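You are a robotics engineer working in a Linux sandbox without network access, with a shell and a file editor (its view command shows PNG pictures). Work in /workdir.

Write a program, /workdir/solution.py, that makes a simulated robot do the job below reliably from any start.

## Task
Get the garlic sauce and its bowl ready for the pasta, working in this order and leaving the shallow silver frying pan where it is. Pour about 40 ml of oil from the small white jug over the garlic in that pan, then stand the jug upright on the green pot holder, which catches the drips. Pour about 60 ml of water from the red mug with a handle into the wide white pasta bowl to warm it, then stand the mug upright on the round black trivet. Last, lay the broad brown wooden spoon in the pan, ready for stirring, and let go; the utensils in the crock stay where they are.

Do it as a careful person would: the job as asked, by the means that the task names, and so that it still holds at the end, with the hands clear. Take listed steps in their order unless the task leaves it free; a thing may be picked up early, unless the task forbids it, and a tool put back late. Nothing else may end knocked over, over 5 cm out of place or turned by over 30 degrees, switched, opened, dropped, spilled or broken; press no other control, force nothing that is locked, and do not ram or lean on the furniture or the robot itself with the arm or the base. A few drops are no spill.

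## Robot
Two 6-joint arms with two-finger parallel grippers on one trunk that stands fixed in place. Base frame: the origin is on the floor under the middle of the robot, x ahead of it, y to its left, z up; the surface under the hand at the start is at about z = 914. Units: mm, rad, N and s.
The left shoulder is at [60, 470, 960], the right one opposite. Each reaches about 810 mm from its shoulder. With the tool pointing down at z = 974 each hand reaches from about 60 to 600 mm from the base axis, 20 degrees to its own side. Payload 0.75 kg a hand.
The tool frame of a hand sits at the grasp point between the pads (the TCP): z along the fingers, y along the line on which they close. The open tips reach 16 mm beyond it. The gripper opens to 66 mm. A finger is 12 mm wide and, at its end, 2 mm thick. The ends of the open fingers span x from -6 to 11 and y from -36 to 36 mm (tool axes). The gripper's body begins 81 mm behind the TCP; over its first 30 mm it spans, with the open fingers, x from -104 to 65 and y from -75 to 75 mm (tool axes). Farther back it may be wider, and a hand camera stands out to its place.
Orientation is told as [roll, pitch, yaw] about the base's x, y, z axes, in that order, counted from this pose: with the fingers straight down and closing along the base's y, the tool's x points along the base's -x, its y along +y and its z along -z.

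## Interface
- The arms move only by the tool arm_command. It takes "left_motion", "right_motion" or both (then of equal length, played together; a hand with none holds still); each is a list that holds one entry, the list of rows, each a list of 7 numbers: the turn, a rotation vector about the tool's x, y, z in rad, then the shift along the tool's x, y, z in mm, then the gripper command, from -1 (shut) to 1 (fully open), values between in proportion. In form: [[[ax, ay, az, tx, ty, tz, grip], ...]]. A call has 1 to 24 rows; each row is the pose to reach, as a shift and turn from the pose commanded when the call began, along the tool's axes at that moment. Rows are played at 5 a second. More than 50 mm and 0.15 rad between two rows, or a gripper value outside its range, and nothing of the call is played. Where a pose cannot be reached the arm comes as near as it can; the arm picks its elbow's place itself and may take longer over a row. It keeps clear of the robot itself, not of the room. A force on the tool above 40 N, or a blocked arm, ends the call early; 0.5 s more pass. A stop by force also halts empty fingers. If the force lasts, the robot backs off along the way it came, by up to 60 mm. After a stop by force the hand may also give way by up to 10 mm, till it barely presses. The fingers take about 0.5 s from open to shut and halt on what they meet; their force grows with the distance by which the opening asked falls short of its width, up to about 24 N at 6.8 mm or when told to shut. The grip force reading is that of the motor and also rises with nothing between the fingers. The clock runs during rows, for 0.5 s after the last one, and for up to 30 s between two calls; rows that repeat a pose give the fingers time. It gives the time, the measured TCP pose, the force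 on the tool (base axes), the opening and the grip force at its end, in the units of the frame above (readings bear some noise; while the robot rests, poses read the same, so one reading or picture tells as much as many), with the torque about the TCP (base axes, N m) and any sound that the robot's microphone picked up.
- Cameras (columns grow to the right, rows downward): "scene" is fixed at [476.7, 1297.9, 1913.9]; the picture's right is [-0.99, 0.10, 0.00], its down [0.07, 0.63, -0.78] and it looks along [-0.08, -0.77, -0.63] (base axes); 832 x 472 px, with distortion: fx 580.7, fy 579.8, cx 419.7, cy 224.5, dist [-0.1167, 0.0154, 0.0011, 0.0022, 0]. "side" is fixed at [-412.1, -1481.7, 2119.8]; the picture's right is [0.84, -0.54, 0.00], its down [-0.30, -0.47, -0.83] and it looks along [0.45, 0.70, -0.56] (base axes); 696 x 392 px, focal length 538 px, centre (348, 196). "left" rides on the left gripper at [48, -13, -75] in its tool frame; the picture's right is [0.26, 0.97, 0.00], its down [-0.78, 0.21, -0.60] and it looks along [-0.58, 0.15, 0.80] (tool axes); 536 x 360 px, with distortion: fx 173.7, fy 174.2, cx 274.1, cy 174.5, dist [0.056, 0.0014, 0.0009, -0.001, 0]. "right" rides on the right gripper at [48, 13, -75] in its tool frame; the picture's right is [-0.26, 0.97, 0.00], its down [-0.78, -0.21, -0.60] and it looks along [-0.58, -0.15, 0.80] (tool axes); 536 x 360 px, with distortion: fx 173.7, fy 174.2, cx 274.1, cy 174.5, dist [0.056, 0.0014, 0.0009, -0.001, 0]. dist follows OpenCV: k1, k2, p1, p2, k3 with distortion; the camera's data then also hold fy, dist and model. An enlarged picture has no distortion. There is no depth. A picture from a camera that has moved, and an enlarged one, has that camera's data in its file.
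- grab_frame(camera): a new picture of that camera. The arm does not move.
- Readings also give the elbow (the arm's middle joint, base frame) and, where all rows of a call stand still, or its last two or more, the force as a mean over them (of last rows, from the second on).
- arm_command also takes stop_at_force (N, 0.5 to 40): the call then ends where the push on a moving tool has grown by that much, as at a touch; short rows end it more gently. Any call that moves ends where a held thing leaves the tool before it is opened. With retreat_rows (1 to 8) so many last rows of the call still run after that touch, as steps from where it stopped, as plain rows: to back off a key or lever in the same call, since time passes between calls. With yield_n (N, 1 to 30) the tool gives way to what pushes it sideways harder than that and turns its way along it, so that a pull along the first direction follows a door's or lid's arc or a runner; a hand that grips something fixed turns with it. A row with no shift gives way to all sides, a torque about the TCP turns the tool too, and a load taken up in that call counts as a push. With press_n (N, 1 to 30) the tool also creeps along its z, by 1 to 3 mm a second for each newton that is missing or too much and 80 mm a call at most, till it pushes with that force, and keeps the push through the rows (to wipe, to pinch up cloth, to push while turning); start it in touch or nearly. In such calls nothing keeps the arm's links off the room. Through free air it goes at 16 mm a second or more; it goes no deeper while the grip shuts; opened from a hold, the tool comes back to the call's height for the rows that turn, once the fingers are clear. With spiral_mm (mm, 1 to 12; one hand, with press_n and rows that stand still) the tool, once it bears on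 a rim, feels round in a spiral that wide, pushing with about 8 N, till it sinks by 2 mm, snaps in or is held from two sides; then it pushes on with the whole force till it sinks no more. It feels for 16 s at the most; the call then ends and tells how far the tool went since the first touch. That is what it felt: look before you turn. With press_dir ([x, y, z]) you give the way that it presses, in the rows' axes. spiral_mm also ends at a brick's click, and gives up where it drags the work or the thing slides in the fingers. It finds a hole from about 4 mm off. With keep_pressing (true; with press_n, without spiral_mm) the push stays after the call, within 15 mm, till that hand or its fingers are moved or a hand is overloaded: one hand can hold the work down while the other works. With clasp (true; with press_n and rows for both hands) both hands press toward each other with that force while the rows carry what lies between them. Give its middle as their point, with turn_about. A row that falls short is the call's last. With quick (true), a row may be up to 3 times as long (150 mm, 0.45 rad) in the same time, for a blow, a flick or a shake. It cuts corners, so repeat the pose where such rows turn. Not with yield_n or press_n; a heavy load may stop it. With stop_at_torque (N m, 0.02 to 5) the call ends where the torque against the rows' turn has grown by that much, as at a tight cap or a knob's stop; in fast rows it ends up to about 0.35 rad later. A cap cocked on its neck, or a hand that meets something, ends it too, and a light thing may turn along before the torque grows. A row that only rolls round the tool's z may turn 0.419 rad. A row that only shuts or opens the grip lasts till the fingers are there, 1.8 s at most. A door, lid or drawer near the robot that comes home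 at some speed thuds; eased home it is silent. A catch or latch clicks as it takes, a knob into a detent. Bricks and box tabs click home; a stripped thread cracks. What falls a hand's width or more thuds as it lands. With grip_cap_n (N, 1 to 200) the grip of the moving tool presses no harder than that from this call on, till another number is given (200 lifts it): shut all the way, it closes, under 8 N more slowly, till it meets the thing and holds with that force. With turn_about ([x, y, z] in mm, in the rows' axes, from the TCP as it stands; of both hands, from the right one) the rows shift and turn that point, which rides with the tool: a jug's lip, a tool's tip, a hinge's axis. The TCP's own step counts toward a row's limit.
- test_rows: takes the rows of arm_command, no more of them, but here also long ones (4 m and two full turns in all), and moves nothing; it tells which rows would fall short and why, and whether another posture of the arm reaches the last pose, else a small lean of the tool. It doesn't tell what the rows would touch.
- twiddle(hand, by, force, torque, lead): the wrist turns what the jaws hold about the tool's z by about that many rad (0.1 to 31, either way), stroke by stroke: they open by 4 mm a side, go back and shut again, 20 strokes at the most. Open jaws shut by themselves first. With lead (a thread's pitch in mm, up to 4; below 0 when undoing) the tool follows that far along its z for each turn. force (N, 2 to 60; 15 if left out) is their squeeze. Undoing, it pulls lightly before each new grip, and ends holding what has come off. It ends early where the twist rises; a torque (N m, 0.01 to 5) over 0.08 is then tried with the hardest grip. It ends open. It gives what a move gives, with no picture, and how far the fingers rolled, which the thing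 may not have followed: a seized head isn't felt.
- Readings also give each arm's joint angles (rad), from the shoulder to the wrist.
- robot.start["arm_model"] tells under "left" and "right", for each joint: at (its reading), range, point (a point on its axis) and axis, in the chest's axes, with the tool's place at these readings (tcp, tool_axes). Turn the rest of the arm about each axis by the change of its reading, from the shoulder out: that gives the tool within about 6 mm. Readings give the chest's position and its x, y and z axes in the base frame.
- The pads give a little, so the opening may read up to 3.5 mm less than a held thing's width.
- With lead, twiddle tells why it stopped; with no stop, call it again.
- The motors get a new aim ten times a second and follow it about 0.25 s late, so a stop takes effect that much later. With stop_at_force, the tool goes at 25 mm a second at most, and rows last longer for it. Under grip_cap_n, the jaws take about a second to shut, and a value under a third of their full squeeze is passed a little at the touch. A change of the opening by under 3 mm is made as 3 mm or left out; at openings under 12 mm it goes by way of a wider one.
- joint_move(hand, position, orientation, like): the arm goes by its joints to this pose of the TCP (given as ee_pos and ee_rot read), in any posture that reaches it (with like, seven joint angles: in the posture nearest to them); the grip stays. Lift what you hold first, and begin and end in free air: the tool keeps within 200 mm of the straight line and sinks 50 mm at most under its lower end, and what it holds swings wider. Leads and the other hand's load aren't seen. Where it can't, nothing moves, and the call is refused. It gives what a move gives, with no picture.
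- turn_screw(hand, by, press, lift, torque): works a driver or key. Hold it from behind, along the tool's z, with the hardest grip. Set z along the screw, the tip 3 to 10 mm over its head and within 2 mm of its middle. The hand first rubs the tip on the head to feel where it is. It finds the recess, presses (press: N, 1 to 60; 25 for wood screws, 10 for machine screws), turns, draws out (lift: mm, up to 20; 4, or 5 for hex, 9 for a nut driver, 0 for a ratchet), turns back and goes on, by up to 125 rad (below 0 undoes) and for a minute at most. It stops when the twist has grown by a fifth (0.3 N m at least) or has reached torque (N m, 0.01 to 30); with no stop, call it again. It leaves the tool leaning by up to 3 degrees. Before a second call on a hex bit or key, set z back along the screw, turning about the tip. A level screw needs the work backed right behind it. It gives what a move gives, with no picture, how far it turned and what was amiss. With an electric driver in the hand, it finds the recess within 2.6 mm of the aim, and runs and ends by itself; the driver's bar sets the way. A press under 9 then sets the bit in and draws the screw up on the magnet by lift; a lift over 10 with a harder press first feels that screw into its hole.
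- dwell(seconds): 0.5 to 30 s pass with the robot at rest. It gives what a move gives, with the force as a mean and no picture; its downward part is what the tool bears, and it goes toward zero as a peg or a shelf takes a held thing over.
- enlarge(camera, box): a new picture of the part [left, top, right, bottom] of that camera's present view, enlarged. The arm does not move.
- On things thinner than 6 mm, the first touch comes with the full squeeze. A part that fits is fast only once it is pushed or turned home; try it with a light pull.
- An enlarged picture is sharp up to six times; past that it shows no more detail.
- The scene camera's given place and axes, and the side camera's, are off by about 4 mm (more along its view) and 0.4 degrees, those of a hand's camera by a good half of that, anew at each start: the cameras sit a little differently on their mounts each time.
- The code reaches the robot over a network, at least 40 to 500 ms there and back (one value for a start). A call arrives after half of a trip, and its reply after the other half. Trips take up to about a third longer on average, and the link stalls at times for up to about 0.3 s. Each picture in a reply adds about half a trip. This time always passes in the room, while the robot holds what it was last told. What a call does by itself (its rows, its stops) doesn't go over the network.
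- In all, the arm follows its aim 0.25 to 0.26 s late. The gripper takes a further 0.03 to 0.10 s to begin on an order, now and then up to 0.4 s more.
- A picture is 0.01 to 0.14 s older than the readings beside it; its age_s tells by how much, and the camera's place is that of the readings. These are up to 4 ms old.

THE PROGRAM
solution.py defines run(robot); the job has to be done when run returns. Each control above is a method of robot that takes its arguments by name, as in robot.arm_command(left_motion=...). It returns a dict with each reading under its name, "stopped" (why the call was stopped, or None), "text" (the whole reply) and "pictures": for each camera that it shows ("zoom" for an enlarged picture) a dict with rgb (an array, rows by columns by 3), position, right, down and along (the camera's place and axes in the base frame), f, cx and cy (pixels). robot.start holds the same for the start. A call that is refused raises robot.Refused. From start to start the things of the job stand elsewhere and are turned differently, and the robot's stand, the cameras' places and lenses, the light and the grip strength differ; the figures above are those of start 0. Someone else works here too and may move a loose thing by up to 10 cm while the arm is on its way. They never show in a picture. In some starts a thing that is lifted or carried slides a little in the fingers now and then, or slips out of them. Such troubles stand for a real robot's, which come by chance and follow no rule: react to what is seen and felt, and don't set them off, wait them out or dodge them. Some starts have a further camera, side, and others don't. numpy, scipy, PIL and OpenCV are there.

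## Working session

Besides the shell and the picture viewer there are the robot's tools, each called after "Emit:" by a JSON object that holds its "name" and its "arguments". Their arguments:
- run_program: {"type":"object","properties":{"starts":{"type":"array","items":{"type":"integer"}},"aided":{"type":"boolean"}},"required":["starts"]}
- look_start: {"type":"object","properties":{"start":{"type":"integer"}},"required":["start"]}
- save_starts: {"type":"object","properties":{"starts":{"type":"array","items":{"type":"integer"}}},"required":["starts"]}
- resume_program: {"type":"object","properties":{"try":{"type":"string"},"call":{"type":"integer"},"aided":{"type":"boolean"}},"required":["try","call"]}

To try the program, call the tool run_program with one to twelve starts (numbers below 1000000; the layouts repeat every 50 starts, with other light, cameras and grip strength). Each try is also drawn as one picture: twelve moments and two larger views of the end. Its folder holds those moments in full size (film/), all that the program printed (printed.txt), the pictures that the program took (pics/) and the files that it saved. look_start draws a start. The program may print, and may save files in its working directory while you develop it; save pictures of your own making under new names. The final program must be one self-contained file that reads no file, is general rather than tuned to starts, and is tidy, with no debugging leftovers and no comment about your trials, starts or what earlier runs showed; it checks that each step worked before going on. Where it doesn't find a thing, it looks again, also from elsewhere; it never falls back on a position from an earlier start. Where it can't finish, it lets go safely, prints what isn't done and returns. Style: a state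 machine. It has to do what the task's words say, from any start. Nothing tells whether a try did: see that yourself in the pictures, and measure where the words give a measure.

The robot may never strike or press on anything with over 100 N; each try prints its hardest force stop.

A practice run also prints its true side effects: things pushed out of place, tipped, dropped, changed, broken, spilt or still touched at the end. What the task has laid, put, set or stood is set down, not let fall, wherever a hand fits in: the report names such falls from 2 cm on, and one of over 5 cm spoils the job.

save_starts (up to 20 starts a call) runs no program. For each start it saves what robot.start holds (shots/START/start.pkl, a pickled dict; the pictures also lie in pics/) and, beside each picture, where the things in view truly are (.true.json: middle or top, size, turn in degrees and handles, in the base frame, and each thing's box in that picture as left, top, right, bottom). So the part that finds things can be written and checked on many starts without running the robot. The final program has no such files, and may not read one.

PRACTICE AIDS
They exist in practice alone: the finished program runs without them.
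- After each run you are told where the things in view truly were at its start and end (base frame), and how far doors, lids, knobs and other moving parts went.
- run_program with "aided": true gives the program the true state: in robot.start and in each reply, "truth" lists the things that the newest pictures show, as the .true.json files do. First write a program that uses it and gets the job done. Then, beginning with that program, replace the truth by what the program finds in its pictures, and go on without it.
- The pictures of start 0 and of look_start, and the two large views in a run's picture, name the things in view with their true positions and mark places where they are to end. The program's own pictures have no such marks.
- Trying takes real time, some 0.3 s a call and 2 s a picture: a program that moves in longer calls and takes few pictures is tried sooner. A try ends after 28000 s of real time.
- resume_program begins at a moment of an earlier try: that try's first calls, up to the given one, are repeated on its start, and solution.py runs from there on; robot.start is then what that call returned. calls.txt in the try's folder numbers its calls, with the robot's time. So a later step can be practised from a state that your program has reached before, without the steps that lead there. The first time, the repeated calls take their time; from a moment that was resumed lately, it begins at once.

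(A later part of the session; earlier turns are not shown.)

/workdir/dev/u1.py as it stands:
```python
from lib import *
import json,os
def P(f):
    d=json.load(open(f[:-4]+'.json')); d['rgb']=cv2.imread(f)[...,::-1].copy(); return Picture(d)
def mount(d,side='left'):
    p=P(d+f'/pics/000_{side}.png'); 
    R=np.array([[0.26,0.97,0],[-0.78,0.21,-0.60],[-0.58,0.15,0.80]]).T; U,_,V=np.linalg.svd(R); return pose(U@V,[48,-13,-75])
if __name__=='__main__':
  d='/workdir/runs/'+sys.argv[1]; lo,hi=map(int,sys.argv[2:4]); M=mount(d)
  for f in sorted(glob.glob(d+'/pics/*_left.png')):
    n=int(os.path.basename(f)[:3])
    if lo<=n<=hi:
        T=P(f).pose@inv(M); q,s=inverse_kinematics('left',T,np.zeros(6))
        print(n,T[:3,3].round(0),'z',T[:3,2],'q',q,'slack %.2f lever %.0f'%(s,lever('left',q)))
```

View /workdir/runs/071_start531/film.png

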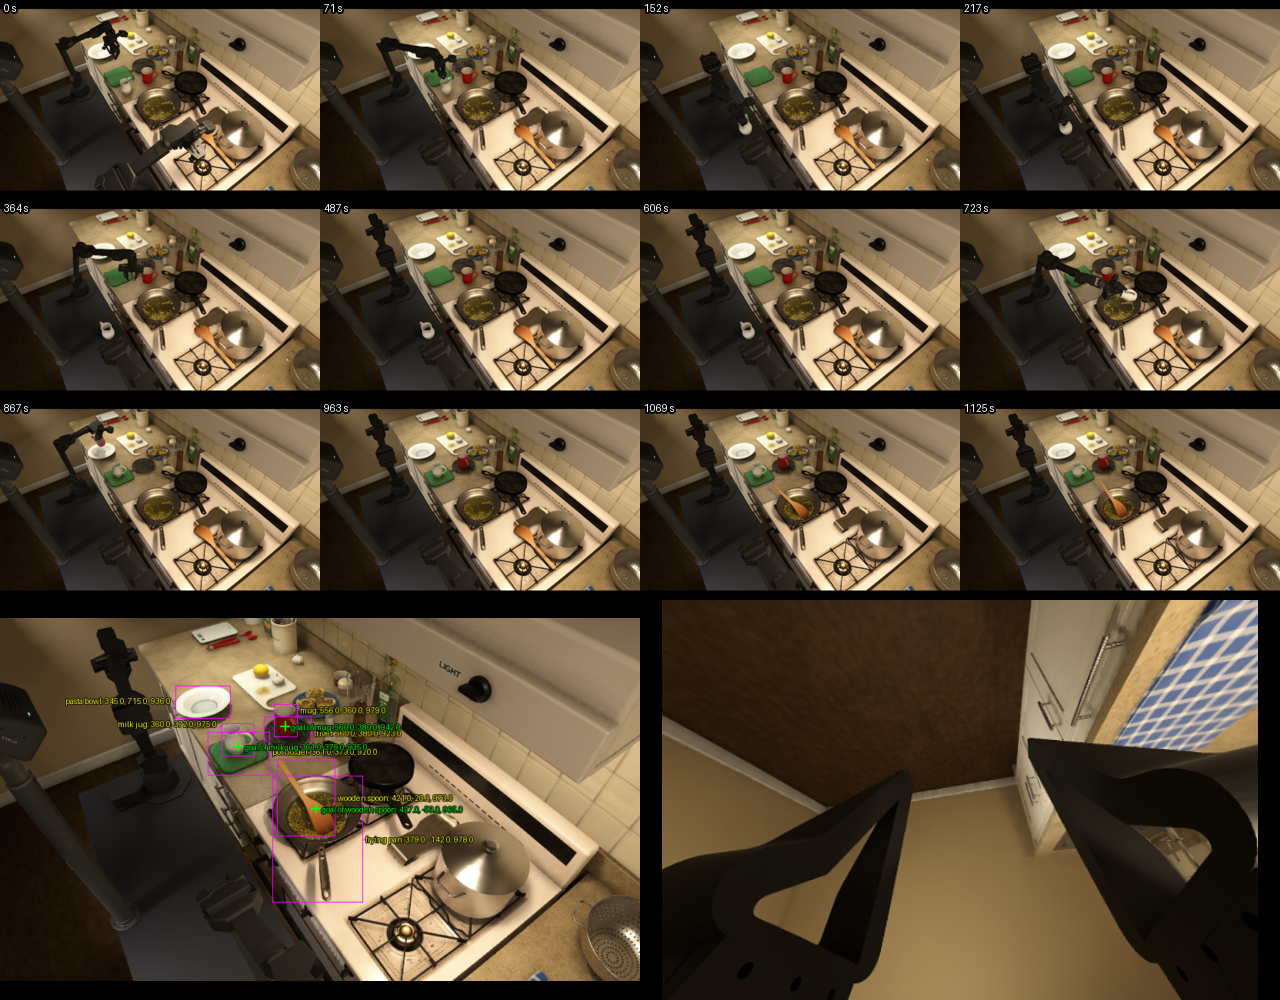

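```bash
cd /workdir; cat src/f_plan.py
```

```text
# ---------------------------------------------------------------- planning

# Balls (x, y, z, radius) that cover the hand, in tool axes. The first six are the fingers.
HAND_BALLS = np.array([(0, s * y, z, r) for y, z, r in ((16, 6, 11), (22, -22, 18), (28, -52, 26)) for s in (1, -1)]
                      + [(x, s * y, -95, r) for x, y, r in ((14, 61, 22), (-14, 61, 22), (0, 22, 31)) for s in (1, -1)]
                      + [(-93, 0, -122, 37), (-55, 0, -112, 30), (54, 0, -95, 27), (0, 0, -135, 40), (0, 0, -175, 40),
                         (0, 0, -215, 45)], float)
SLIM_HAND = HAND_BALLS[6:] - [0, 0, 0, 8]    # for flat things, beside which the fingers have to go right down
PAD = pose(position=-3.2 * X)    # the TCP, seen from the middle of the pads
# A block is an upright slab with round ends: x0, y0, x1, y1, radius, bottom, top.
# Always there are the worktop, the robot's plate and its camera pole.
FIXED = [(1200, -2000, 1200, 2000, 1000, 0, COUNTER), (0, -2000, 0, 2000, 400, 0, PLATE), (-204, 0, -204, 0, 50, 0, 2000)]
# What stands around the work, measured from the pan's middle: the pots on the back burners, their handles,
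# the free burner, the spoon rest, and the things along the wall.
BACKGROUND = np.array([(250, 6, 250, 6, 110, 0, 1042), (222, -435, 222, -435, 104, 0, 1128),
                       (93, -477, 93, -393, 10, 1030, 1048), (186, 99, 149, 180, 22, 0, 1044),
                       (183, -84, 142, -243, 14, 1005, 1045), (0, -435, 0, -435, 125, 0, 945),
                       (234, -245, 234, -245, 70, 0, 945), (245, 245, 245, 245, 45, 0, 962),
                       (380, 200, 380, 1000, 110, 0, 1110)], float)
FRONT_EDGE = 187    # from the pan's middle to the worktop's edge
PAN_HANDLE = np.array([(-60, -115, -147, -277, 16, 0, 1024)], float)
Pinches = namedtuple("Pinches", "grasps costs sights")
Pour = namedtuple("Pour", "lip heading spot rise pull first")
Leg = namedtuple("Leg", "planner grasp pour place")
Stands = namedtuple("Stands", "frames costs")
NOWHERE = Stands(np.zeros((0, 4, 4)), np.zeros(0))


def blocks_at(blocks, place):
    return list(blocks + np.r_[place[:2, 3], place[:2, 3], 0, 0, 0])


def blocks_of(shape, place, hollow):
    """The blocks that a thing takes up. The pan counts as full to the rim unless it is to be hollow."""
    x, y, z = place[:3, 3]
    if isinstance(shape, Utensil):
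        ends = apply(place, [130 * X, -145 * X])
        return [(*ends[:, :2].ravel(), 30, 0, ends[:, 2].max() + 15)]
    blocks = [(x, y, x, y, shape.reach, 0, z + shape.height + 3)]
    if isinstance(shape, Vessel):
        blocks.append((x, y, *apply(place, 68 * X)[:2], 9, 0, z + shape.height - 7))
    if shape is PAN and hollow:
        rim = apply(place, polar(shape.reach - 6, around(10)))[:, :2]
        blocks = [(*a, *b, 6, 0, z + shape.height) for a, b in zip(rim, np.roll(rim, 1, 0))]
        blocks.append((x, y, x, y, shape.reach, 0, z + shape.floor))
    return blocks + (blocks_at(PAN_HANDLE, place) if shape is PAN else [])


def ball_clearance(centres, radii, blocks):
    """The least free distance of each set of balls from the blocks."""
    start, span = blocks[:, :2], blocks[:, 2:4] - blocks[:, :2]
    offset = centres[..., None, :2] - start
    along = np.clip((offset * span).sum(-1) / ((span ** 2).sum(-1) + 1e-9), 0, 1)
    aside = norm(offset - along[..., None] * span, axis=-1) - blocks[:, 4]
    above = np.maximum(blocks[:, 5] - centres[..., 2:], centres[..., 2:] - blocks[:, 6])
    distance = np.where((aside > 0) & (above > 0), np.hypot(aside, above), np.maximum(aside, above))
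    return (distance.min(-1) - radii).min(-1)


def arm_clearance(side, joints, tools, blocks, balls=HAND_BALLS):
    elbow, wrist = np.moveaxis(forward_kinematics(side, joints)[1][..., 1:, None, :], -3, 0)
    forearm = elbow + np.array([[0.3], [0.55], [0.8]]) * (wrist - elbow)
    hand = apply(tools.reshape(-1, 4, 4), balls[:, :3]).reshape(tools.shape[:-2] + (-1, 3))
    own_body = norm((hand - SHOULDER[side])[..., :2], axis=-1).min(-1) - 130
    return np.minimum(own_body, ball_clearance(np.concatenate([hand, forearm], -2), np.r_[balls[:, 3], [42] * 3], blocks))


def load_clearance(thing, frames, blocks):
    return ball_clearance(apply(frames.reshape(-1, 4, 4), thing.skin), 7, blocks).reshape(frames.shape[:-2])


def rim_pinch(vessel, azimuth, lean, flip):
    """The tool's pose, in the vessel's axes, with one finger inside the wall and one outside."""
    depth, radius = np.interp(abs(lean), (0, 0.75, 0.9), (35, 23.5, 18)), vessel.profile(vessel.height - 10) - vessel.wall / 2 - 1
    sunk = depth - 16 * np.cos(lean) - 6 * abs(np.sin(lean))
    tool = pose(spin(X, lean) @ spin(Z, np.pi / 2) @ DOWN @ spin(Z, np.pi * flip), [radius, 0, vessel.height - sunk]) @ PAD
    slant = (vessel.profile(vessel.height) - vessel.profile(vessel.height - depth - 5)) / depth
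    return pose(spin(Z, azimuth)) @ turned(tool, min(1.5 * slant, 0) * Y, apply(tool, 7 * Z))


def lips_for(vessel, grasp, eye):
    """The places on the rim to pour over with this grasp, and their costs.

    They lie across from the pinch, or the weight would twist the vessel in the fingers, and in view of the hand's camera.
    """
    away = bearing(grasp[:3, 3]) + np.pi
    lips = np.pi + np.linspace(-0.5, 0.5, 7) if vessel.spout else away + np.linspace(-0.25, 0.25, 3)
    points = vessel.inner_wall(np.arange(25, 65, 10)[:, None, None], lips[:, None] + np.linspace(-1.5, 1.5, 13))
    view = (vessel.open_to(points, apply(grasp, eye)) & ~behind_fingers(apply(inv(grasp), points), eye, 5)).mean((0, 2))
    twist = abs(wrap(lips - away))
    usable = (view > 0.05) & (abs(wrap(lips)) > 0.9) & (twist < 0.7) & (np.pi - tilt_of(grasp) < vessel.most_lean + 0.12)
    return lips[usable], (12 * ramp(view, 0.35, 0.1) ** 1.5 + 3 * twist)[usable]


def rim_pinches(vessel, eye):
    """All usable pinches, each with its cost and the further cost of pouring with it."""
    finger = np.array([(side * (6 + (16 - z) / 4), y, z)
                       for side, y, z in product((-1, 0, 1), (-22, -12, -2, 2, 12, 22), (16, 6, -4, -16))])
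    pinches = []
    for lean in np.linspace(-0.9, 0.9, 13):
        for flip in (0, 1):
            for azimuth in around(24):
                grasp = rim_pinch(vessel, azimuth, lean, flip)
                beside_handle = norm(apply(grasp, finger)[:, None] - vessel.handle, axis=-1).min() > 12
                seen_from_above = apply(grasp, eye)[2] > vessel.height + 24
                if beside_handle and seen_from_above and (not vessel.spout or abs(azimuth) < 1.9):
                    cost = 3 * max(abs(lean) - 0.3, 0) + 15 * max(abs(lean) - vessel.most_lean, 0)
                    cost += 0.6 * abs(azimuth) * bool(vessel.spout)
                    pinches.append((grasp, cost, lips_for(vessel, grasp, eye)[1].min(initial=np.inf)))
    return Pinches(*map(np.array, zip(*pinches)))


def edge_pinches(utensil):
    """Pinches from edge to edge, from either face. A pinch that leans across lets the utensil roll in the fingers."""
    pinches, leans = [], (0, 0.07, -0.07, 0.13, -0.13, 0.2, -0.2, 0.33, -0.33)
    for face, flip, across, along in product((0, np.pi), (0, np.pi), leans, np.linspace(-0.45, 0.45, 13)):
        grasp = utensil.hold @ pose(spin(X, face + across) @ spin(Y, along) @ DOWN @ spin(Z, flip))
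        pinches.append((grasp @ pose(position=(27 * abs(across) - 7) * Z) @ PAD, min(500 * across ** 2, 21) + abs(along), 0.0))
    return Pinches(*map(np.array, zip(*pinches)))


def homeward(side, position):
    return unit((SHOULDER[side] - position) * [1, 1, 0])


def hover(tools, height=45):
    """The poses from which the fingers slide along their length to these."""
    return shifted(tools, -tools[..., :3, 2] * height / np.maximum(-tools[..., 2:3, 2], 0.6))


def level(thing, frame):
    return upright(frame) if isinstance(thing, Vessel) else frame


def can_slide(thing, place):
    return isinstance(thing, Utensil) or place[2, 3] == COUNTER


def tilted(vessel, pour, tilt):
    """The vessel's pose at a tilt: from the first tilt on, its lip is over the spot and all of it above the spot."""
    lip, heading, spot, rise, pull, first = (np.asarray(part) for part in pour)
    rotation = spin(Z, heading) @ spin(Y, tilt) @ spin(Z, -lip)
    heights = np.linspace(0, vessel.height, 11)
    edge = vessel.radius(vessel.height, lip)
    drop = (np.multiply.outer(np.cos(tilt), vessel.height - heights)
            + np.asarray(np.sin(tilt))[..., None] * (vessel.profile(heights) - edge[..., None])).max(-1)
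    position = spot + np.maximum(drop, rise)[..., None] * Z + ramp(tilt, first, 0.0)[..., None] * pull
    return pose(rotation, position - (rotation @ polar(edge, lip, vessel.height)[..., None])[..., 0])


def tilting(vessel, pour, tool, in_tool, tilt, speed):
    """The tool's poses, one a row, that lead from this one along the pour's path to a tilt, and rest there."""
    now = tilt_of(tool @ in_tool)
    return tilted(vessel, pour, np.r_[np.linspace(now, tilt, int(abs(tilt - now) / speed) + 2)[1:], [tilt] * 3]) @ inv(in_tool)


class Planner:
    """Finds poses and ways for one arm and one thing among the others. `care` scales the margins that it demands."""

    def __init__(self, arm, thing, blocks, care):
        self.arm, self.thing, self.blocks, self.care = arm, thing, blocks, care
        self.balls = HAND_BALLS if isinstance(thing, Vessel) else SLIM_HAND

    def margin(self, tools, frames=None, stride=0.7, pouring=False):
        """For each row of tool poses, with the thing's poses: 1 where all is roomy, below 0 where there is no way through."""
        joints, slack = self.arm.joints_for(tools)
        least_bend = (0.85 if pouring else 0.68) + 0.07 * self.care    # a straight elbow reads false forces
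        slack = np.minimum(slack, joints[..., 2] - least_bend)
        if pouring:
            slack = np.minimum(slack, (LONGEST_LEVER + 5 - lever(self.arm.side, joints)) / 60)
        steady = abs(np.diff(joints, axis=-2)).max((-1, -2), initial=0) < stride
        margin = np.array(np.where(steady, np.minimum((slack.min(-1) - 0.08 * self.care) / 0.3, 1), -1))
        open_rows = margin > 0
        if open_rows.any():
            free = arm_clearance(self.arm.side, joints[open_rows], tools[open_rows], self.blocks, self.balls).min(-1)
            if frames is not None:
                free = np.minimum(free, load_clearance(self.thing, frames[open_rows], self.blocks).min(-1, initial=99) + 4)
            margin[open_rows] = np.minimum(margin[open_rows], (free - 8 - 6 * self.care) / 15)
        return margin

    def holds(self, grasps, frames):
        """What it costs to take or leave the thing with each grasp at each of these poses."""
        costs = []
        for grasp in grasps:
            tools = frames @ grasp
            margin = self.margin(np.stack([hover(tools), tools], 1))
            costs.append(np.where(margin > 0, 1.5 * (1 - margin), np.inf))
        return np.array(costs)

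    def pours(self, grasp, target, place, tilts):
        """Ways to pour into the target with this grasp over this range of tilts, with their costs, the best first."""
        vessel = self.thing
        (lips, sights), home = lips_for(vessel, grasp, self.arm.mount[:3, 3]), homeward(self.arm.side, place[:3, 3])
        if not len(lips):
            return []
        k, heading, aside, rise = (a.reshape(-1, 1) for a in np.meshgrid(range(len(lips)), around(30), target.aims, [20, 50, 80]))
        spot = apply(place, (target.height + 20) * Z) + aside[..., None] * home + polar(target.lead, heading)
        options = Pour(lips[k], heading, spot, rise, 0 * spot, tilts[0] + 0 * heading)
        cost = (aside / 40 + rise / 50 + sights[k])[:, 0]
        frames = tilted(vessel, options, np.array(tilts))
        margin = self.margin(frames @ grasp, frames, stride=2.5, pouring=True)
        best = np.repeat([k for k in np.argsort(cost - 1.5 * margin) if margin[k] > 0][:30], 4)
        if not len(best):
            return []
        pull = np.resize([0, 70, 140, 210], len(best))
        options = Pour(*(part[best] for part in options))._replace(pull=pull[:, None, None] * home)
        frames = tilted(vessel, options, np.linspace(0, tilts[1], 13))
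        margin = self.margin(frames @ grasp, frames, stride=0.45, pouring=True)
        cost = cost[best] + pull / 300 + 1.5 * (1 - margin)
        return [(cost[k], Pour(*(part[k, 0] for part in options))) for k in np.argsort(cost) if margin[k] > 0]

    def route(self, grasp, start, end):
        """Poses that carry the thing from start to end, over or round the things between. A vessel is levelled first."""
        def raised(frame, height, pull):
            rise = max(height - frame[2, 3], 0)
            pull *= ramp(rise + max(frame[2, 3] - COUNTER - 40, 0), 0, 40)
            return shifted(level(self.thing, frame), rise * Z + pull * homeward(self.arm.side, frame[:3, 3]))

        turn = difference(start, end)[2]
        for height in COUNTER + np.array([0, 130] if apart(start, end) < 30 else [130, 160, 90, 50, 185]):
            for leave, arrive, bow in ((0, 0, 0), (50, 0, 0), (0, 50, 0), (60, 60, 0), (130, 30, 0), (30, 130, 0), (130, 70, 0),
                                       (130, 130, 0), (40, 40, 90), (40, 40, -90)):
                first, last = raised(start, height, leave), raised(end, height, arrive)
                span = (last - first)[:3, 3]
                for angle in (turn, turn - 2 * np.pi * np.sign(turn)):
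                    middle = nudged(first, np.r_[angle / 2 * Z, span / 2 + bow * unit(np.cross(Z, span))])
                    corners = [start, first, middle, last, end]
                    frames = np.concatenate([between(a, b, 14, 0.07) for a, b in zip(corners, corners[1:])])
                    if isinstance(self.thing, Vessel):    # at both ends it is bound to be near to what it rests on
                        free = shifted(frames, np.outer(np.maximum(COUNTER + 40 - frames[:, 2, 3], 0), Z))
                    else:
                        free = frames[np.minimum(*(norm((frames - rest)[:, :3, 3], axis=1) for rest in (start, end))) > 58]
                    if self.margin((frames[min(2, len(frames) - 1):] @ grasp)[None], free[None], stride=0.35)[0] > 0:
                        return frames
        return None

    def slide(self, tool, place, front):
        """The steps of the straight way that brings the pinched thing best into the open and within easy reach.

        A vessel slides on the counter, a utensil goes just above the bars of the stove; both stay behind the front edge.
        """
        side, rise = self.arm.side, 0 if isinstance(self.thing, Vessel) else 16
        lengths = np.arange(0, 131, 2.5)
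        steps = polar(lengths, bearing(homeward(side, place[:3, 3])) + around(20)[:, None], rise)
        tools = shifted(tool, steps)
        joints, slack = self.arm.joints_for(tools)
        free = np.min([load_clearance(self.thing, shifted(place, steps + 4 * rise * Z), self.blocks[1:]) - 25,
                       arm_clearance(side, joints, tools, self.blocks, self.balls) - 8,
                       place[0, 3] + steps[..., 0] - front - 55], 0)
        reached = np.logical_and.accumulate((free >= min(free[0, 0] - 1, 0)) & (slack >= min(slack[0, 0], 0)), axis=1)
        distances = np.maximum(norm(place[:3, 3] + steps - SHOULDER[side], axis=-1), 430)
        costs = distances - 2 * np.minimum(free, rise * 2) + lengths / 10
        way, end = np.unravel_index(np.where(reached, costs, np.inf).argmin(), costs.shape)
        return steps[way, :end + 1]

    def linked(self, grasp, start, pours, stands):
        """The cheapest of the pours and of the stands that routes join up: the cost and the leg.

        The cheapest stands may all lie beyond a joint's limit; without a pour, those nearest for the joints are tried next.
        """
        costs = stands.costs + self.holds([grasp], stands.frames)[0]
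        swings = abs(self.arm.joints_for(stands.frames @ grasp)[0] - self.arm.joints_for(start @ grasp)[0]).max(1)
        for pour_cost, pour in pours[:9:3]:
            middle = start if pour is None else tilted(self.thing, pour, 0.0)
            if pour is None or self.route(grasp, start, middle) is not None:
                turns = abs(wrap(bearing(stands.frames[:, :3, 0]) - bearing(middle[:3, 0])))
                nearest = np.argsort(costs + 4 * swings)[:4] if pour is None else []
                for k in dict.fromkeys([*np.argsort(costs + 0.15 * turns)[:4], *nearest]):
                    if costs[k] < np.inf and self.route(grasp, middle, stands.frames[k]) is not None:
                        return pour_cost + costs[k], Leg(self, grasp, pour, stands.frames[k])
        return np.inf, None


def standing(vessel, spots, costs, blocks):
    """The poses in which the vessel has room on the spots, and their costs."""
    frames = pose(spin(Z, around(24)), spots[:, None]).reshape(-1, 4, 4)
    room = load_clearance(vessel, shifted(frames, 30 * Z), blocks) > 14
    return Stands(frames[room], np.repeat(costs, 24)[room])


def lying(utensil, pan, place, blocks):
    """The poses in which the utensil has room with its tip on the pan's floor and its handle on the rim; flat is best."""
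    tip, half_length, half_thickness = 80, utensil.hull[:, 0].max(), 4
    slope = np.arctan2(pan.height - pan.floor, pan.reach + tip)
    rolls = np.radians(np.add.outer([0, 180], [0, 15, -15, 30, -30, 50, -50, 70, -70])).ravel()
    lies = pose(spin(Y, slope), tip * X) @ pose(spin(X, rolls), -half_length * X)
    lies = shifted(lies, np.outer(pan.floor + half_thickness - apply(lies, utensil.hull)[..., 2].min(1), Z))
    frames = (place @ pose(spin(Z, around(24)))[:, None] @ lies).reshape(-1, 4, 4)
    roomy = load_clearance(utensil, frames, blocks) > 12
    return Stands(frames[roomy], np.tile(8 * np.sin(rolls) ** 2, 24)[roomy])


def next_leg(planners, start, goals, rests, pouring, held):
    """The first leg of the cheapest way to take the thing, pour from it if that is still to do, and leave it on a goal.

    A leg is all that one grasp does. Between legs the thing stands on one of the rests.
    `held` is the grasp with which the first planner's hand holds it already, if it does.
    """
    frames = np.concatenate([goals.frames, rests.frames])
    sets = [(planner, planner.arm.pinches(planner.thing)) for planner in planners if held is None or len(rests.frames)]
    if held is not None:
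        sets.insert(0, (planners[0], Pinches(held[None], np.zeros(1), np.zeros(1))))
    owners = [planner for planner, pinches in sets for _ in pinches.costs]
    grasps, costs, sights = (np.concatenate(parts) for parts in zip(*(pinches for _, pinches in sets)))
    holds = np.vstack([planner.holds(pinches.grasps, np.concatenate([start[None], frames])) for planner, pinches in sets])
    takes, holds = holds[:, 0] + costs if held is None else np.r_[0, costs[1:] + np.inf], holds[:, 1:]
    pause = np.r_[goals.costs + 9, rests.costs + 5]
    ends = np.r_[goals.costs, rests.costs + np.inf]
    ends = np.minimum(ends, pause + (holds + (costs + (holds + ends).min(1, initial=np.inf))[:, None]).min(0))
    finishes = (holds + ends).min(1, initial=np.inf)
    arrivals = (takes[:, None] + holds).min(0) + pause
    detours = (holds + arrivals).min(1, initial=np.inf) + costs if pouring else np.inf + costs
    bounds = np.minimum(takes, detours) + finishes
    sights = sights if pouring else 0 * costs
    least, best = np.inf, None
    for g in np.argsort(bounds + sights):
        if bounds[g] + sights[g] + 1.5 * bool(pouring) >= least:
            break
        onward = pause + holds[g] + costs[g] + finishes[g]
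        taker = g if takes[g] <= detours[g] else (takes[:, None] + holds + onward).min(1).argmin()
        if takes[taker] == np.inf:
            continue
        pours = owners[g].pours(grasps[g], *pouring) if pouring else [(0, None)]
        if not pours or bounds[g] + pours[0][0] >= least:
            continue
        if takes[g] <= detours[g]:
            cost, leg = owners[g].linked(grasps[g], start, pours, Stands(frames, takes[g] + ends))
        else:
            cost, leg = owners[taker].linked(grasps[taker], start, [(pours[0][0], None)], Stands(frames, takes[taker] + onward))
            takes[taker] += 0 if leg else np.inf
        if cost < least:
            least, best = cost, leg
    return least, best
```

```bash
cd /workdir/dev; cat u2.py; echo ------; cat u7.py; echo -----; ls ../runs/071_start531/pics | grep png | awk -F_ '$1>480' | tr '\n' ' '
```

```text
from lib import *
import json,os
def D(f):
    d=json.load(open(f[:-4]+'.json')); d['rgb']=cv2.imread(f)[...,::-1].copy(); return d
S=pickle.load(open(sorted(glob.glob('/workdir/shots/*/start.pkl'))[0],'rb'))
def rp(r,s): return pose(Rotation.from_euler("xyz",r[s+'_ee_rot']).as_matrix()@DOWN,r[s+'_ee_pos'])
M={s:inv(rp(S,s))@Picture(S['pictures'][s]).pose for s in SHOULDER}
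class Fake:
    Refused=KeyError
    def __init__(s,run):
        s.dir='/workdir/runs/'+run+'/pics/'; s.files={int(os.path.basename(f)[:3]):f for f in glob.glob(s.dir+'*.png') if not os.path.basename(f).startswith('000')}
        s.start={'t':0,'pictures':{c:D(s.dir+f'000_{c}.png') for c in ('left','right','scene','side') if os.path.exists(s.dir+f'000_{c}.png')}}
        for c in SHOULDER: s.set(c,s.start['pictures'][c],66)
        s.queue=[]
    def set(s,c,d,gap):
        T=Picture(d).pose@inv(M[c]); q=inverse_kinematics(c,T,np.zeros(6))[0]
        s.start.update({c+'_ee_pos':T[:3,3],c+'_ee_rot':Rotation.from_matrix(T[:3,:3]@DOWN).as_euler('xyz'),c+'_joint angles':np.insert(q,2,0),c+'_finger_gap':gap,c+'_contact_force':[0,0,0]})
    def at(s,c,n,gap=66,queue=None): s.set(c,D(s.files[n]),gap); s.queue=list(queue or [n])
    def grab_frame(s,camera): return {'pictures':{camera:D(s.files[s.queue.pop(0)])}}
    def enlarge(s,camera,box): return {'pictures':{'zoom':D(s.files[s.queue.pop(0)])}}
    def ids(s,c): return sorted(n for n,f in s.files.items() if f.endswith(c+'.png'))
def setup(run):
    R=Fake(run); G=Program(R)
    for c in SHOULDER:
        arm=G.arms[c]; pics=[]
        for n in R.ids(c)[:5]:
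            R.at(c,n); pics.append(arm.picture()); arm.sight_lines(pics[-1])
        arm.sight_fingertips(pics); arm.search_errors(); print(c,np.degrees(arm.errors[:9]))
    for c in SHOULDER:
        T=forward_kinematics(c,PARK)[0]; R.start.update({c+'_ee_pos':T[:3,3],c+'_ee_rot':Rotation.from_matrix(T[:3,:3]@DOWN).as_euler('xyz'),c+'_joint angles':np.insert(PARK,2,0)})
    R.queue=[R.ids(c)[0] for c in G.kitchen.cameras]; G.kitchen.views()
    return R,G
def T_(**k): return {n.replace('_',' '):dict(centre=v[:3],yaw=v[3],foot_top_z=[914+(v[4] if len(v)>4 else 0)]) for n,v in k.items()}
def s527():
    R,G=setup('069_start527')
    G.places.update(tplaces(T_(milk_jug=(397,303,974,-44,10),frying_pan=(429,-192,978,-118),pot_holder=(385,326,920,1),mug=(554,161,961,-97),pasta_bowl=(420,614,936,-83),trivet=(610,330,923,-90))))
    G.kitchen.stove=G.places[PAN]; G.job=G.jobs[1]; G.job.dose.poured=60; arm=G.arms['left']
    R.at('left',196,3); arm.load=Load(MUG,inv(arm.tool)@G.places[MUG]); return R,G,arm
if __name__=='__main__':
    R,G,arm=s527()
    print('places',G.places[MUG][:3,3],arm.tool[:3,3])
    best=None
    R.at('left',196,3); p=arm.picture(); f=recognise(p,MUG,G.places[MUG],0.03,25); print(f.support,f.pose[:3,3]); arm.load=Load(MUG,inv(arm.tool)@f.pose)
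    arm.sight(p,f.pose,upright(G.places[MUG],914),[0.02,0.02,1,50,50,3])
    for n in R.ids('left'):
        if n>=196 and all(k in R.files for k in (n+1,)) or n in (318,355):
            z=[k for k in range(n+1,n+5) if k in R.files and R.files[k].endswith('zoom.png')][:2]
            if len(z)<2 or R.files[n+1].endswith('left.png') if n+1 in R.files else len(z)<2: continue
            R.at('left',n,3,[n]+z); G.cook.feel(arm); g=inv(arm.load.in_tool)
            print(n,'firm',arm.load.firm,'foot',arm.carried[:3,3].round(0),'tilt %.1f'%np.degrees(tilt_of(arm.carried)),'lean %.1f'%np.degrees(np.pi-tilt_of(g)),'tcp',g[:3,3].round(1))
    pickle.dump((arm.load.in_tool,arm.errors),open('s527.pkl','wb'))
------
from u2 import *
R,G,arm=s527(); it,arm.errors=pickle.load(open('s527.pkl','rb'))
VERBOSE.append(1)
for n in (355,295):
    R.at('left',n,3); arm.load=Load(MUG,it,True)
    G.leg=Leg(Planner(arm,MUG,G.kitchen.blocks(MUG),1),inv(it),None,pose(spin(Z,np.radians(-60)),[610,330,932]))
    print('lost reach',G.has_lost_reach())
    t=time.time(); print(G.plan(),describe(G.leg),np.degrees(bearing(G.leg.place[:3,0])),time.time()-t,G.has_lost_reach())
print(describe(G.cheapest_leg(G.kitchen.rests(MUG),None)))
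print(describe(G.way_out()))
-----
481_zoom.png 484_left.png 485_zoom.png 486_zoom.png 487_scene.png 488_side.png 489_left.png 497_left.png 498_zoom.png 499_zoom.png 502_zoom.png 507_scene.png 508_side.png 513_zoom.png 516_zoom.png 521_zoom.png 523_left.png 524_zoom.png 525_zoom.png 527_left.png 528_zoom.png 529_zoom.png 532_left.png 533_zoom.png 534_zoom.png 535_scene.png 536_side.png 537_left.png 545_left.png 546_zoom.png 547_zoom.png 550_zoom.png 555_scene.png 556_side.png 561_zoom.png 564_zoom.png 568_zoom.png 570_left.png 571_zoom.png 572_zoom.png 574_left.png 575_zoom.png 576_zoom.png 581_left.png 582_zoom.png 583_zoom.png 584_scene.png 585_side.png 586_left.png 588_left.png 589_zoom.png 590_zoom.png 591_zoom.png 593_left.png 594_zoom.png 595_zoom.png 596_zoom.png 598_left.png 599_zoom.png 600_zoom.png 601_zoom.png 602_scene.png 603_side.png 604_left.png 606_left.png 607_zoom.png 608_zoom.png 610_left.png 611_zoom.png 612_zoom.png 615_left.png 616_zoom.png 617_zoom.png 618_zoom.png 620_left.png 621_zoom.png 622_zoom.png 623_zoom.png 625_left.png 626_zoom.png 627_zoom.png 628_zoom.png 629_scene.png 630_side.png 631_left.png 633_left.png 634_zoom.png 635_zoom.png 637_left.png 638_zoom.png 639_zoom.png 642_left.png 643_zoom.png 644_zoom.png 645_zoom.png 647_left.png 648_zoom.png 649_zoom.png 650_zoom.png 652_left.png 653_zoom.png 654_zoom.png 655_zoom.png 657_left.png 658_zoom.png 659_zoom.png 662_left.png 663_zoom.png 664_zoom.png 665_scene.png 666_side.png 667_left.png 676_left.png 677_zoom.png 678_zoom.png 681_zoom.png 684_scene.png 685_side.png 688_zoom.png 694_zoom.png 699_zoom.png 701_left.png 702_zoom.png 703_zoom.png 705_left.png 706_zoom.png 707_zoom.png 712_left.png 713_zoom.png 714_zoom.png 715_scene.png 716_side.png 717_left.png 719_left.png 720_zoom.png 721_zoom.png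 722_zoom.png 724_left.png 725_zoom.png 726_zoom.png 727_zoom.png 729_left.png 730_zoom.png 731_zoom.png 732_zoom.png 733_scene.png 734_side.png 735_left.png 738_left.png 739_zoom.png 740_zoom.png 742_left.png 743_zoom.png 744_zoom.png 747_left.png 748_zoom.png 749_zoom.png 750_zoom.png 752_left.png 753_zoom.png 754_zoom.png 755_zoom.png 757_left.png 758_zoom.png 759_zoom.png 760_zoom.png 761_scene.png 762_side.png 763_left.png 765_left.png 766_zoom.png 767_zoom.png 769_left.png 770_zoom.png 771_zoom.png 774_left.png 775_zoom.png 776_zoom.png 777_zoom.png 779_left.png 780_zoom.png 781_zoom.png 782_zoom.png 784_left.png 785_zoom.png 786_zoom.png 787_zoom.png 789_left.png 790_zoom.png 791_zoom.png 795_left.png 796_zoom.png 797_zoom.png 798_scene.png 799_side.png 800_left.png 809_left.png 810_zoom.png 811_zoom.png 814_zoom.png 817_scene.png 818_side.png 821_right.png 822_zoom.png 824_zoom.png 826_zoom.png 832_zoom.png 835_zoom.png 838_zoom.png 840_right.png 842_right.png 850_scene.png 851_side.png 855_right.png 856_zoom.png 857_zoom.png 858_zoom.png 859_zoom.png 861_zoom.png 863_zoom.png 865_zoom.png 868_zoom.png 871_zoom.png 874_zoom.png 876_right.png 878_right.png 883_scene.png 884_side.png 887_right.png 890_right.png 891_zoom.png 893_zoom.png 895_zoom.png 901_zoom.png 904_zoom.png 907_zoom.png 909_right.png 911_right.png 913_right.png 914_scene.png 915_side.png 916_right.png 921_zoom.png 924_scene.png 925_side.png 
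```

```bash
cd /workdir/dev; python3 - <<'E'
import cv2,numpy as np,glob
d='/workdir/runs/071_start531/pics/'
ns=['838_zoom','840_right','842_right','850_scene','855_right','874_zoom','876_right','878_right','883_scene','907_zoom','911_right','913_right']
ims=[]
for n in ns:
    im=cv2.imread(d+n+'.png'); im=cv2.resize(im,(480,320)); cv2.putText(im,n,(5,20),0,0.7,(0,255,0),2); ims.append(im)
cv2.imwrite('/workdir/viz/a.png',np.vstack([np.hstack(ims[i:i+4]) for i in (0,4,8)]))
E
python3 u1.py 071_start531 50 575 | cut -c1-50 | paste - - ; sed -n '775,850p' ../runs/071_start531/calls.txt | tr '\n' ';'
```

```text
54 [339. 230. 994.] z [ 0.13  0.01 -0.99] q [ 0.76	59 [ 340.  231. 1040.] z [ 0.13  0.01 -0.99] q [ 0
65 [ 94.  40. 964.] z [ 0.12  0.08 -0.99] q [ 1.55	70 [ 94.  41. 962.] z [ 0.12  0.09 -0.99] q [ 1.55
80 [ 94.  29. 914.] z [ 0.12  0.07 -0.99] q [ 1.55	111 [ 94.  28. 920.] z [ 0.09  0.08 -0.99] q [ 1.5
115 [ 95.  29. 966.] z [ 0.09  0.08 -0.99] q [ 1.5	120 [ 86.  30. 971.] z [ 0.1   0.11 -0.99] q [ 1.5
125 [ 86.  30. 970.] z [ 0.1   0.11 -0.99] q [ 1.5	134 [ 89.  31. 918.] z [ 0.11  0.09 -0.99] q [ 1.5
168 [ 89.  31. 918.] z [ 0.06  0.1  -0.99] q [ 1.5	173 [ 88.  32. 964.] z [ 0.05  0.1  -0.99] q [ 1.5
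177 [ 81.  28. 971.] z [ 0.05  0.14 -0.99] q [ 1.5	182 [ 81.  28. 970.] z [ 0.05  0.14 -0.99] q [ 1.5
190 [ 82.  28. 917.] z [ 0.05  0.14 -0.99] q [ 1.5	232 [ 81.  28. 919.] z [ 0.02  0.13 -0.99] q [ 1.5
236 [ 80.  29. 965.] z [ 0.01  0.13 -0.99] q [ 1.5	241 [ 75.  23. 971.] z [ 0.01  0.17 -0.99] q [ 1.5
246 [ 75.  24. 970.] z [ 0.01  0.17 -0.98] q [ 1.5	254 [ 75.  23. 920.] z [ 0.01  0.16 -0.99] q [ 1.5
282 [ 76.  27. 920.] z [-0.02  0.15 -0.99] q [1.53	286 [ 77.  28. 967.] z [-0.02  0.15 -0.99] q [1.53
290 [ 70.  18. 971.] z [-0.01  0.2  -0.98] q [1.55	295 [ 70.  18. 970.] z [-0.01  0.21 -0.98] q [1.55
303 [ 71.  18. 919.] z [-0.01  0.2  -0.98] q [1.55	332 [ 70.  19. 918.] z [-0.07  0.16 -0.98] q [1.52
336 [ 68.  19. 963.] z [-0.08  0.16 -0.98] q [1.52	340 [ 71.  17. 969.] z [-0.04  0.18 -0.98] q [1.53
345 [ 71.  18. 968.] z [-0.04  0.19 -0.98] q [1.53	353 [ 71.  17. 916.] z [-0.04  0.18 -0.98] q [1.53
381 [ 74.  17. 920.] z [-0.06  0.16 -0.99] q [1.52	385 [ 75.  18. 966.] z [-0.06  0.15 -0.99] q [1.51
389 [ 72.  17. 971.] z [-0.01  0.19 -0.98] q [1.54	394 [ 72.  17. 971.] z [-0.01  0.19 -0.98] q [1.54
402 [ 71.  19. 918.] z [-0.01  0.19 -0.98] q [1.54	428 [ 70.  21. 915.] z [-0.07  0.16 -0.98] q [1.52
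433 [ 70.  22. 961.] z [-0.07  0.16 -0.98] q [1.52	437 [ 71.  17. 967.] z [-0.04  0.2  -0.98] q [1.53
442 [ 71.  17. 967.] z [-0.04  0.21 -0.98] q [1.53	450 [ 71.  18. 915.] z [-0.04  0.2  -0.98] q [1.53
475 [ 74.  19. 920.] z [-0.07  0.15 -0.99] q [1.51	479 [ 76.  20. 966.] z [-0.07  0.15 -0.99] q [1.51
484 [ 70.  19. 969.] z [-0.01  0.2  -0.98] q [1.55	489 [ 71.  19. 969.] z [-0.01  0.21 -0.98] q [1.54
497 [ 73.  19. 918.] z [-0.01  0.2  -0.98] q [1.54	523 [ 72.  17. 921.] z [-0.07  0.14 -0.99] q [1.52
527 [ 70.  17. 967.] z [-0.07  0.14 -0.99] q [1.52	532 [ 71.  17. 970.] z [-0.03  0.17 -0.98] q [1.53
537 [ 71.  18. 969.] z [-0.03  0.18 -0.98] q [1.54	545 [ 72.  17. 919.] z [-0.04  0.17 -0.99] q [1.53
570 [ 71.  17. 921.] z [-0.07  0.14 -0.99] q [1.52	574 [ 69.  17. 967.] z [-0.07  0.14 -0.99] q [1.52
775 963.0 s grab_frame;776 963.2 s grab_frame;777 967.7 s joint_move;778 969.5 s joint_move;779 969.6 s grab_frame;780 970.8 s enlarge;781 973.9 s joint_move;782 974.0 s enlarge;783 979.5 s joint_move;784 979.6 s enlarge;785 981.1 s arm_command;786 983.4 s arm_command;787 984.4 s arm_command;788 985.5 s arm_command;789 986.5 s arm_command;790 986.6 s enlarge;791 988.0 s arm_command;792 989.1 s arm_command;793 989.2 s enlarge;794 990.6 s arm_command;795 991.7 s arm_command;796 991.8 s enlarge;797 993.8 s arm_command;798 994.0 s grab_frame;799 996.8 s arm_command;800 997.0 s grab_frame;801 1003.9 s arm_command;802 1009.4 s arm_command;803 1013.4 s arm_command;804 1016.2 s arm_command;805 1018.2 s joint_move;806 1020.3 s joint_move;807 1020.4 s grab_frame;808 1020.7 s grab_frame;809 1025.2 s joint_move;810 1027.3 s joint_move;811 1029.8 s arm_command;812 1030.0 s grab_frame;813 1031.0 s enlarge;814 1032.2 s enlarge;815 1033.0 s enlarge;816 1034.1 s enlarge;817 1036.9 s joint_move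;818 1037.0 s enlarge;819 1042.1 s joint_move;820 1042.2 s enlarge;821 1045.6 s joint_move;822 1045.8 s enlarge;823 1047.2 s arm_command;824 1049.1 s arm_command;825 1049.2 s enlarge;826 1050.6 s arm_command;827 1051.7 s arm_command;828 1051.8 s enlarge;829 1053.2 s arm_command;830 1054.3 s arm_command;831 1054.4 s enlarge;832 1056.4 s arm_command;833 1056.5 s grab_frame;834 1059.4 s arm_command;835 1059.5 s grab_frame;836 1061.8 s arm_command;837 1064.4 s arm_command;838 1066.4 s joint_move;839 1068.5 s joint_move;840 1068.6 s grab_frame;841 1068.8 s grab_frame;842 1073.3 s joint_move;843 1075.8 s arm_command;844 1075.9 s grab_frame;845 1077.7 s joint_move;846 1079.4 s joint_move;847 1079.5 s grab_frame;848 1080.7 s enlarge;849 1083.9 s joint_move;850 1084.0 s enlarge;
```

View /workdir/viz/a.png

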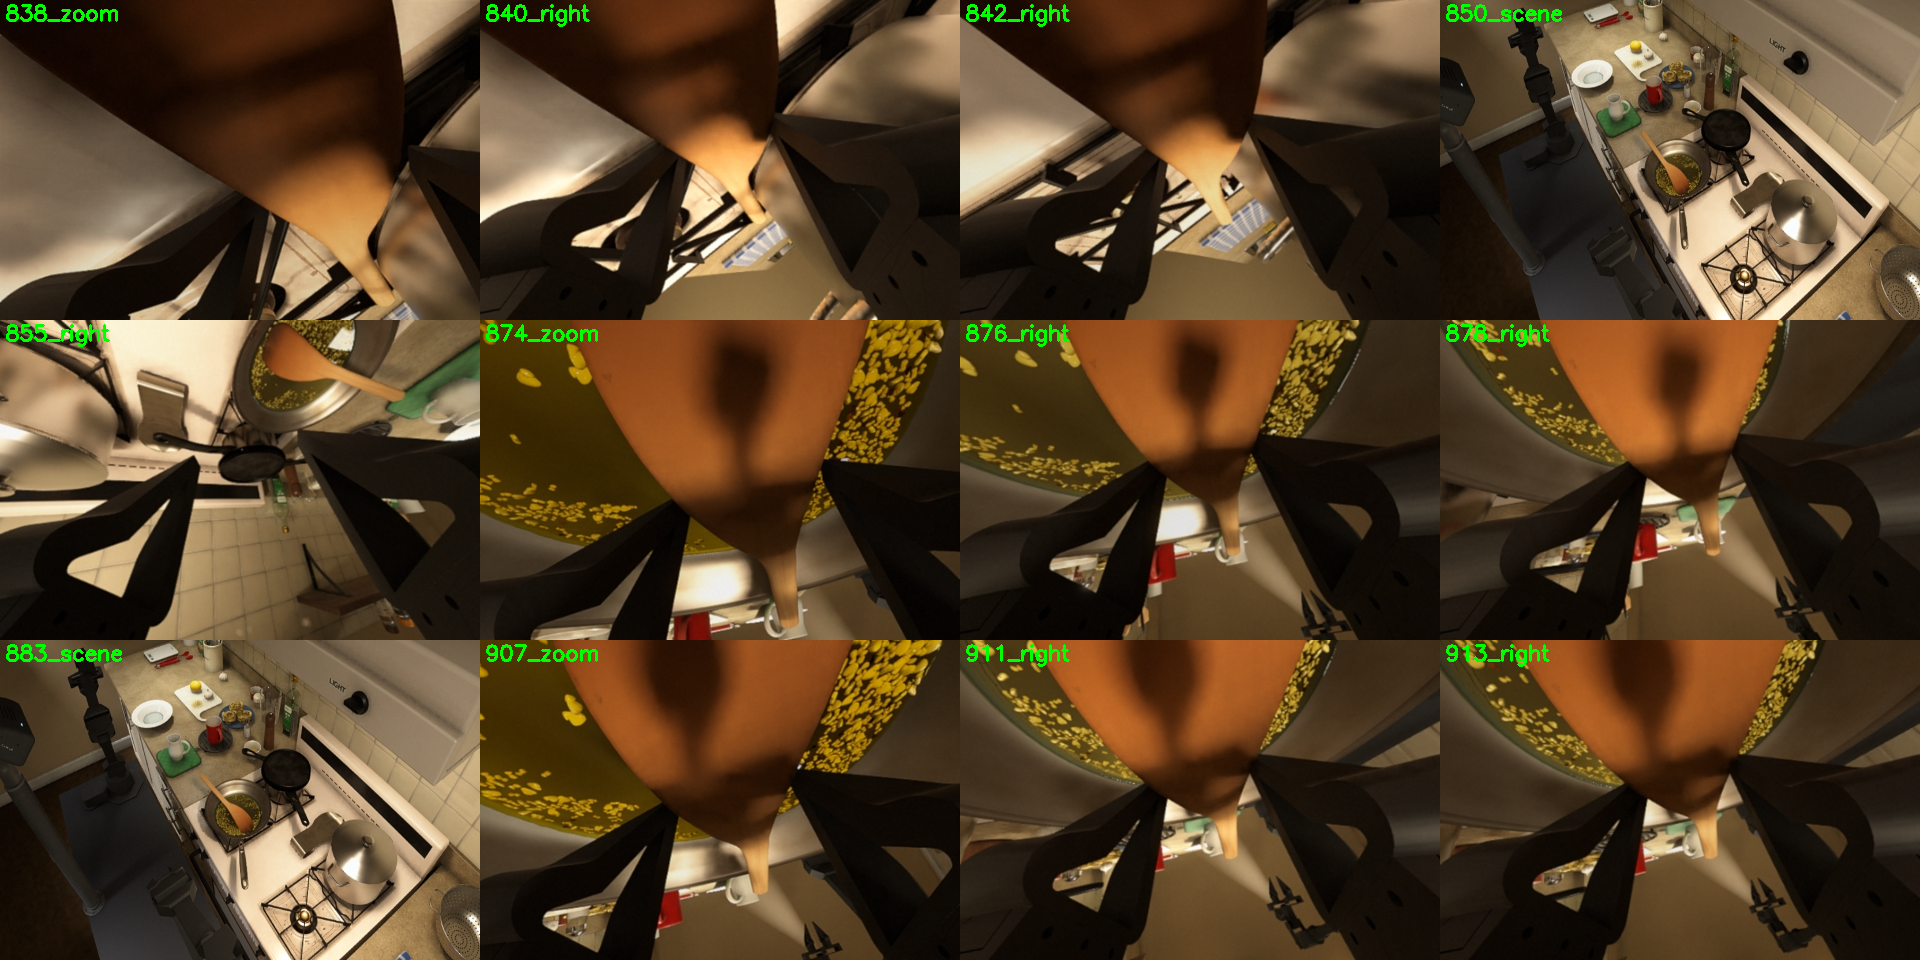

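```bash
cd /workdir; ls runs | grep -E 'start(30|130|230|31|131|80|180|81|181)$'; ls shots | tr '\n' ' '; echo; grep -n "def goals" -A32 src/g_*.py; grep -n "def rests" -A22 src/g_*.py; grep -n "most_lean\|LONGEST_LEVER *=" src/*.py; grep -n "def tplaces" -A22 dev/lib.py; grep -n "def pinches" -A10 src/*.py
```

```text
010_start80
045_start30
046_start30
049_start30
050_start30
052_start30
056_start130
058_start131
060_start131
061_start180
062_start131
062_start180
063_start180
0 1 10 11 12 13 14 15 16 17 18 19 2 20 21 22 23 24 25 26 27 28 29 3 30 31 32 33 34 35 36 37 38 39 4 5 6 7 8 9 
24:    def goals(self, thing, dish, side):
25-        """The poses in which the thing may be left on or in the dish.
26-
27-        A vessel may stand a little off the middle: nearer to the arm, or out of the way of a hand that has to reach far.
28-        """
29-        place = self.places[dish]
30-        if isinstance(thing, Utensil):
31-            return lying(thing, dish, place, np.array(self.blocks(thing, dish).tolist() + blocks_at(PAN_HANDLE, place)))
32-        steps = polar(np.array([0, 18, 35, 35, 35]), bearing(homeward(side, place[:3, 3])) + np.array([0, 0, 0, 1.3, -1.3]))
33-        frames, costs = standing(thing, apply(place, dish.floor * Z) + steps, norm(steps, axis=1) / 15, self.blocks(thing))
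34-        for later in (self.places[shape][:3, 3] for shape in (MUG, TRIVET) if thing is JUG):
35-            lane = np.r_[later[:2], (later + 220 * homeward(side, later))[:2], 0, 0, 2000]
36-            crowding = ramp(load_clearance(thing, frames, lane[None]), 60, -20) ** 2
37-            costs = costs + 20 * crowding * ramp(norm((later - SHOULDER[side])[:2]), 680, 720)
38-        return Stands(frames, costs)
39-
40-    def rests(self, thing):
41-        """The poses on the robot's plate, where both arms reach a vessel."""
42-        return standing(thing, np.array([(95, 0, PLATE)]), [0], self.blocks(thing)) if isinstance(thing, Vessel) else NOWHERE
43-
44-    def picture(self, camera, points=None, masked=True):
45-        """A picture from a fixed camera, set straight, with the arms and their loads masked out; with points, an enlarged one."""
46-        picture = self.link.picture(camera, None if points is None else box_around(self.lenses[camera], points, 4))
47-        clouds = [cloud for arm in self.arms.values() for cloud in arm.clouds() if masked]
48-        if camera not in self.lenses:
49-            picture.cover(clouds)
50-            picture.pose = nudged(picture.pose, np.r_[fixed_camera_turn(picture), 0, 0, 0])
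51-            self.lenses[camera] = picture
52-        picture.pose, picture.closer = self.lenses[camera].pose, partial(self.picture, camera)
53-        picture.cover(clouds)
54-        return picture
55-
56-    def views(self, points=None, masked=True):
40:    def rests(self, thing):
41-        """The poses on the robot's plate, where both arms reach a vessel."""
42-        return standing(thing, np.array([(95, 0, PLATE)]), [0], self.blocks(thing)) if isinstance(thing, Vessel) else NOWHERE
43-
44-    def picture(self, camera, points=None, masked=True):
45-        """A picture from a fixed camera, set straight, with the arms and their loads masked out; with points, an enlarged one."""
46-        picture = self.link.picture(camera, None if points is None else box_around(self.lenses[camera], points, 4))
47-        clouds = [cloud for arm in self.arms.values() for cloud in arm.clouds() if masked]
48-        if camera not in self.lenses:
49-            picture.cover(clouds)
50-            picture.pose = nudged(picture.pose, np.r_[fixed_camera_turn(picture), 0, 0, 0])
51-            self.lenses[camera] = picture
52-        picture.pose, picture.closer = self.lenses[camera].pose, partial(self.picture, camera)
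53-        picture.cover(clouds)
54-        return picture
55-
56-    def views(self, points=None, masked=True):
57-        return [self.picture(camera, points, masked) for camera in self.cameras]
58-
59-    @staticmethod
60-    def rate(shape, views, seed, reach):
61-        """How well each view shows the shape near the seed, and its pose there."""
62-        spots = grid_around(seed[:3, 3], reach, 2.5)
src/a_geometry.py:132:LONGEST_LEVER = 462    # beyond it the shoulder can hold a vessel, but not raise it
src/c_shapes.py:16:    than `most_lean` is too loose for pouring.
src/c_shapes.py:21:    def __init__(self, name, profile, wall, floor, spout, handle, section, most_lean, marks, kind, wet, looks):
src/c_shapes.py:25:        self.middle, self.most_lean, self.marks, self.wet, self.looks = 0.6 * self.height * Z, most_lean, marks, wet, looks
src/c_shapes.py:197:             most_lean=0.3, marks=(55, 70, 84), kind=ANY,
src/c_shapes.py:205:             most_lean=0.6, marks=(42, 52, 62), kind=RED,
src/f_plan.py:91:    usable = (view > 0.05) & (abs(wrap(lips)) > 0.9) & (twist < 0.7) & (np.pi - tilt_of(grasp) < vessel.most_lean + 0.12)
src/f_plan.py:107:                    cost = 3 * max(abs(lean) - 0.3, 0) + 15 * max(abs(lean) - vessel.most_lean, 0)
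33:def tplaces(T):
34-    def at(n,yaw=0,d=(0,0,0)): return pose(spin(Z,yaw),[*T[n]['centre'][:2],914])@pose(position=d)
35-    return {JUG:tpose(T,JUG),MUG:tpose(T,MUG),PAN:at('frying pan',0,(48,89,0)),BOWL:at('pasta bowl'),TRIVET:at('trivet'),HOLDER:at('pot holder',np.radians(T['pot holder']['yaw']),(0,-11,0))}
36-SH={s.name:s for s in (JUG,MUG,PAN,BOWL,TRIVET,HOLDER,SPOON)}
37-def lpic(l):
38-    p=pic_of(l)
39-    if 'pose' in l:
40-        p.pose=l['pose']
41-        if l['camera'] in SHOULDER:
42-            c=l['camera']; mount=l['mount'][c]; r=l['read']; rp=pose(Rotation.from_euler("xyz",r[c+'_ee_rot']).as_matrix()@DOWN,r[c+'_ee_pos'])
43-            tool=p.pose@inv(pic_of(l).pose)@rp; p.tool=tool
44-            p.hidden=lambda q: behind_fingers(apply(inv(tool),q),mount[:3,3],r[c+'_finger_gap'])
45-    return p
46-def sheet(run,idx,name='a.png',n=3,w=420,mark=True,gam=.7):
47-    L=runlog(run) if isinstance(run,str) else run; ims=[]
48-    for i in idx:
49-        l=L[i]; p=lpic(l); k=w/max(p.size)
50-        im=cv2.resize((255*(p.rgb/255.)**gam).astype(np.uint8),None,fx=k,fy=k,interpolation=cv2.INTER_AREA)
51-        if mark and l.get('shape') in SH: im=show(p,SH[l['shape']],l['frame'],k=k,im=im)
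52-        ims.append(label(im,i))
53-    save(name,grid(ims,n))
54-exec('def describe'+open('/workdir/dev/hook.py').read().split('def describe')[1].split('run2=run')[0])
55-VERBOSE=[]
```

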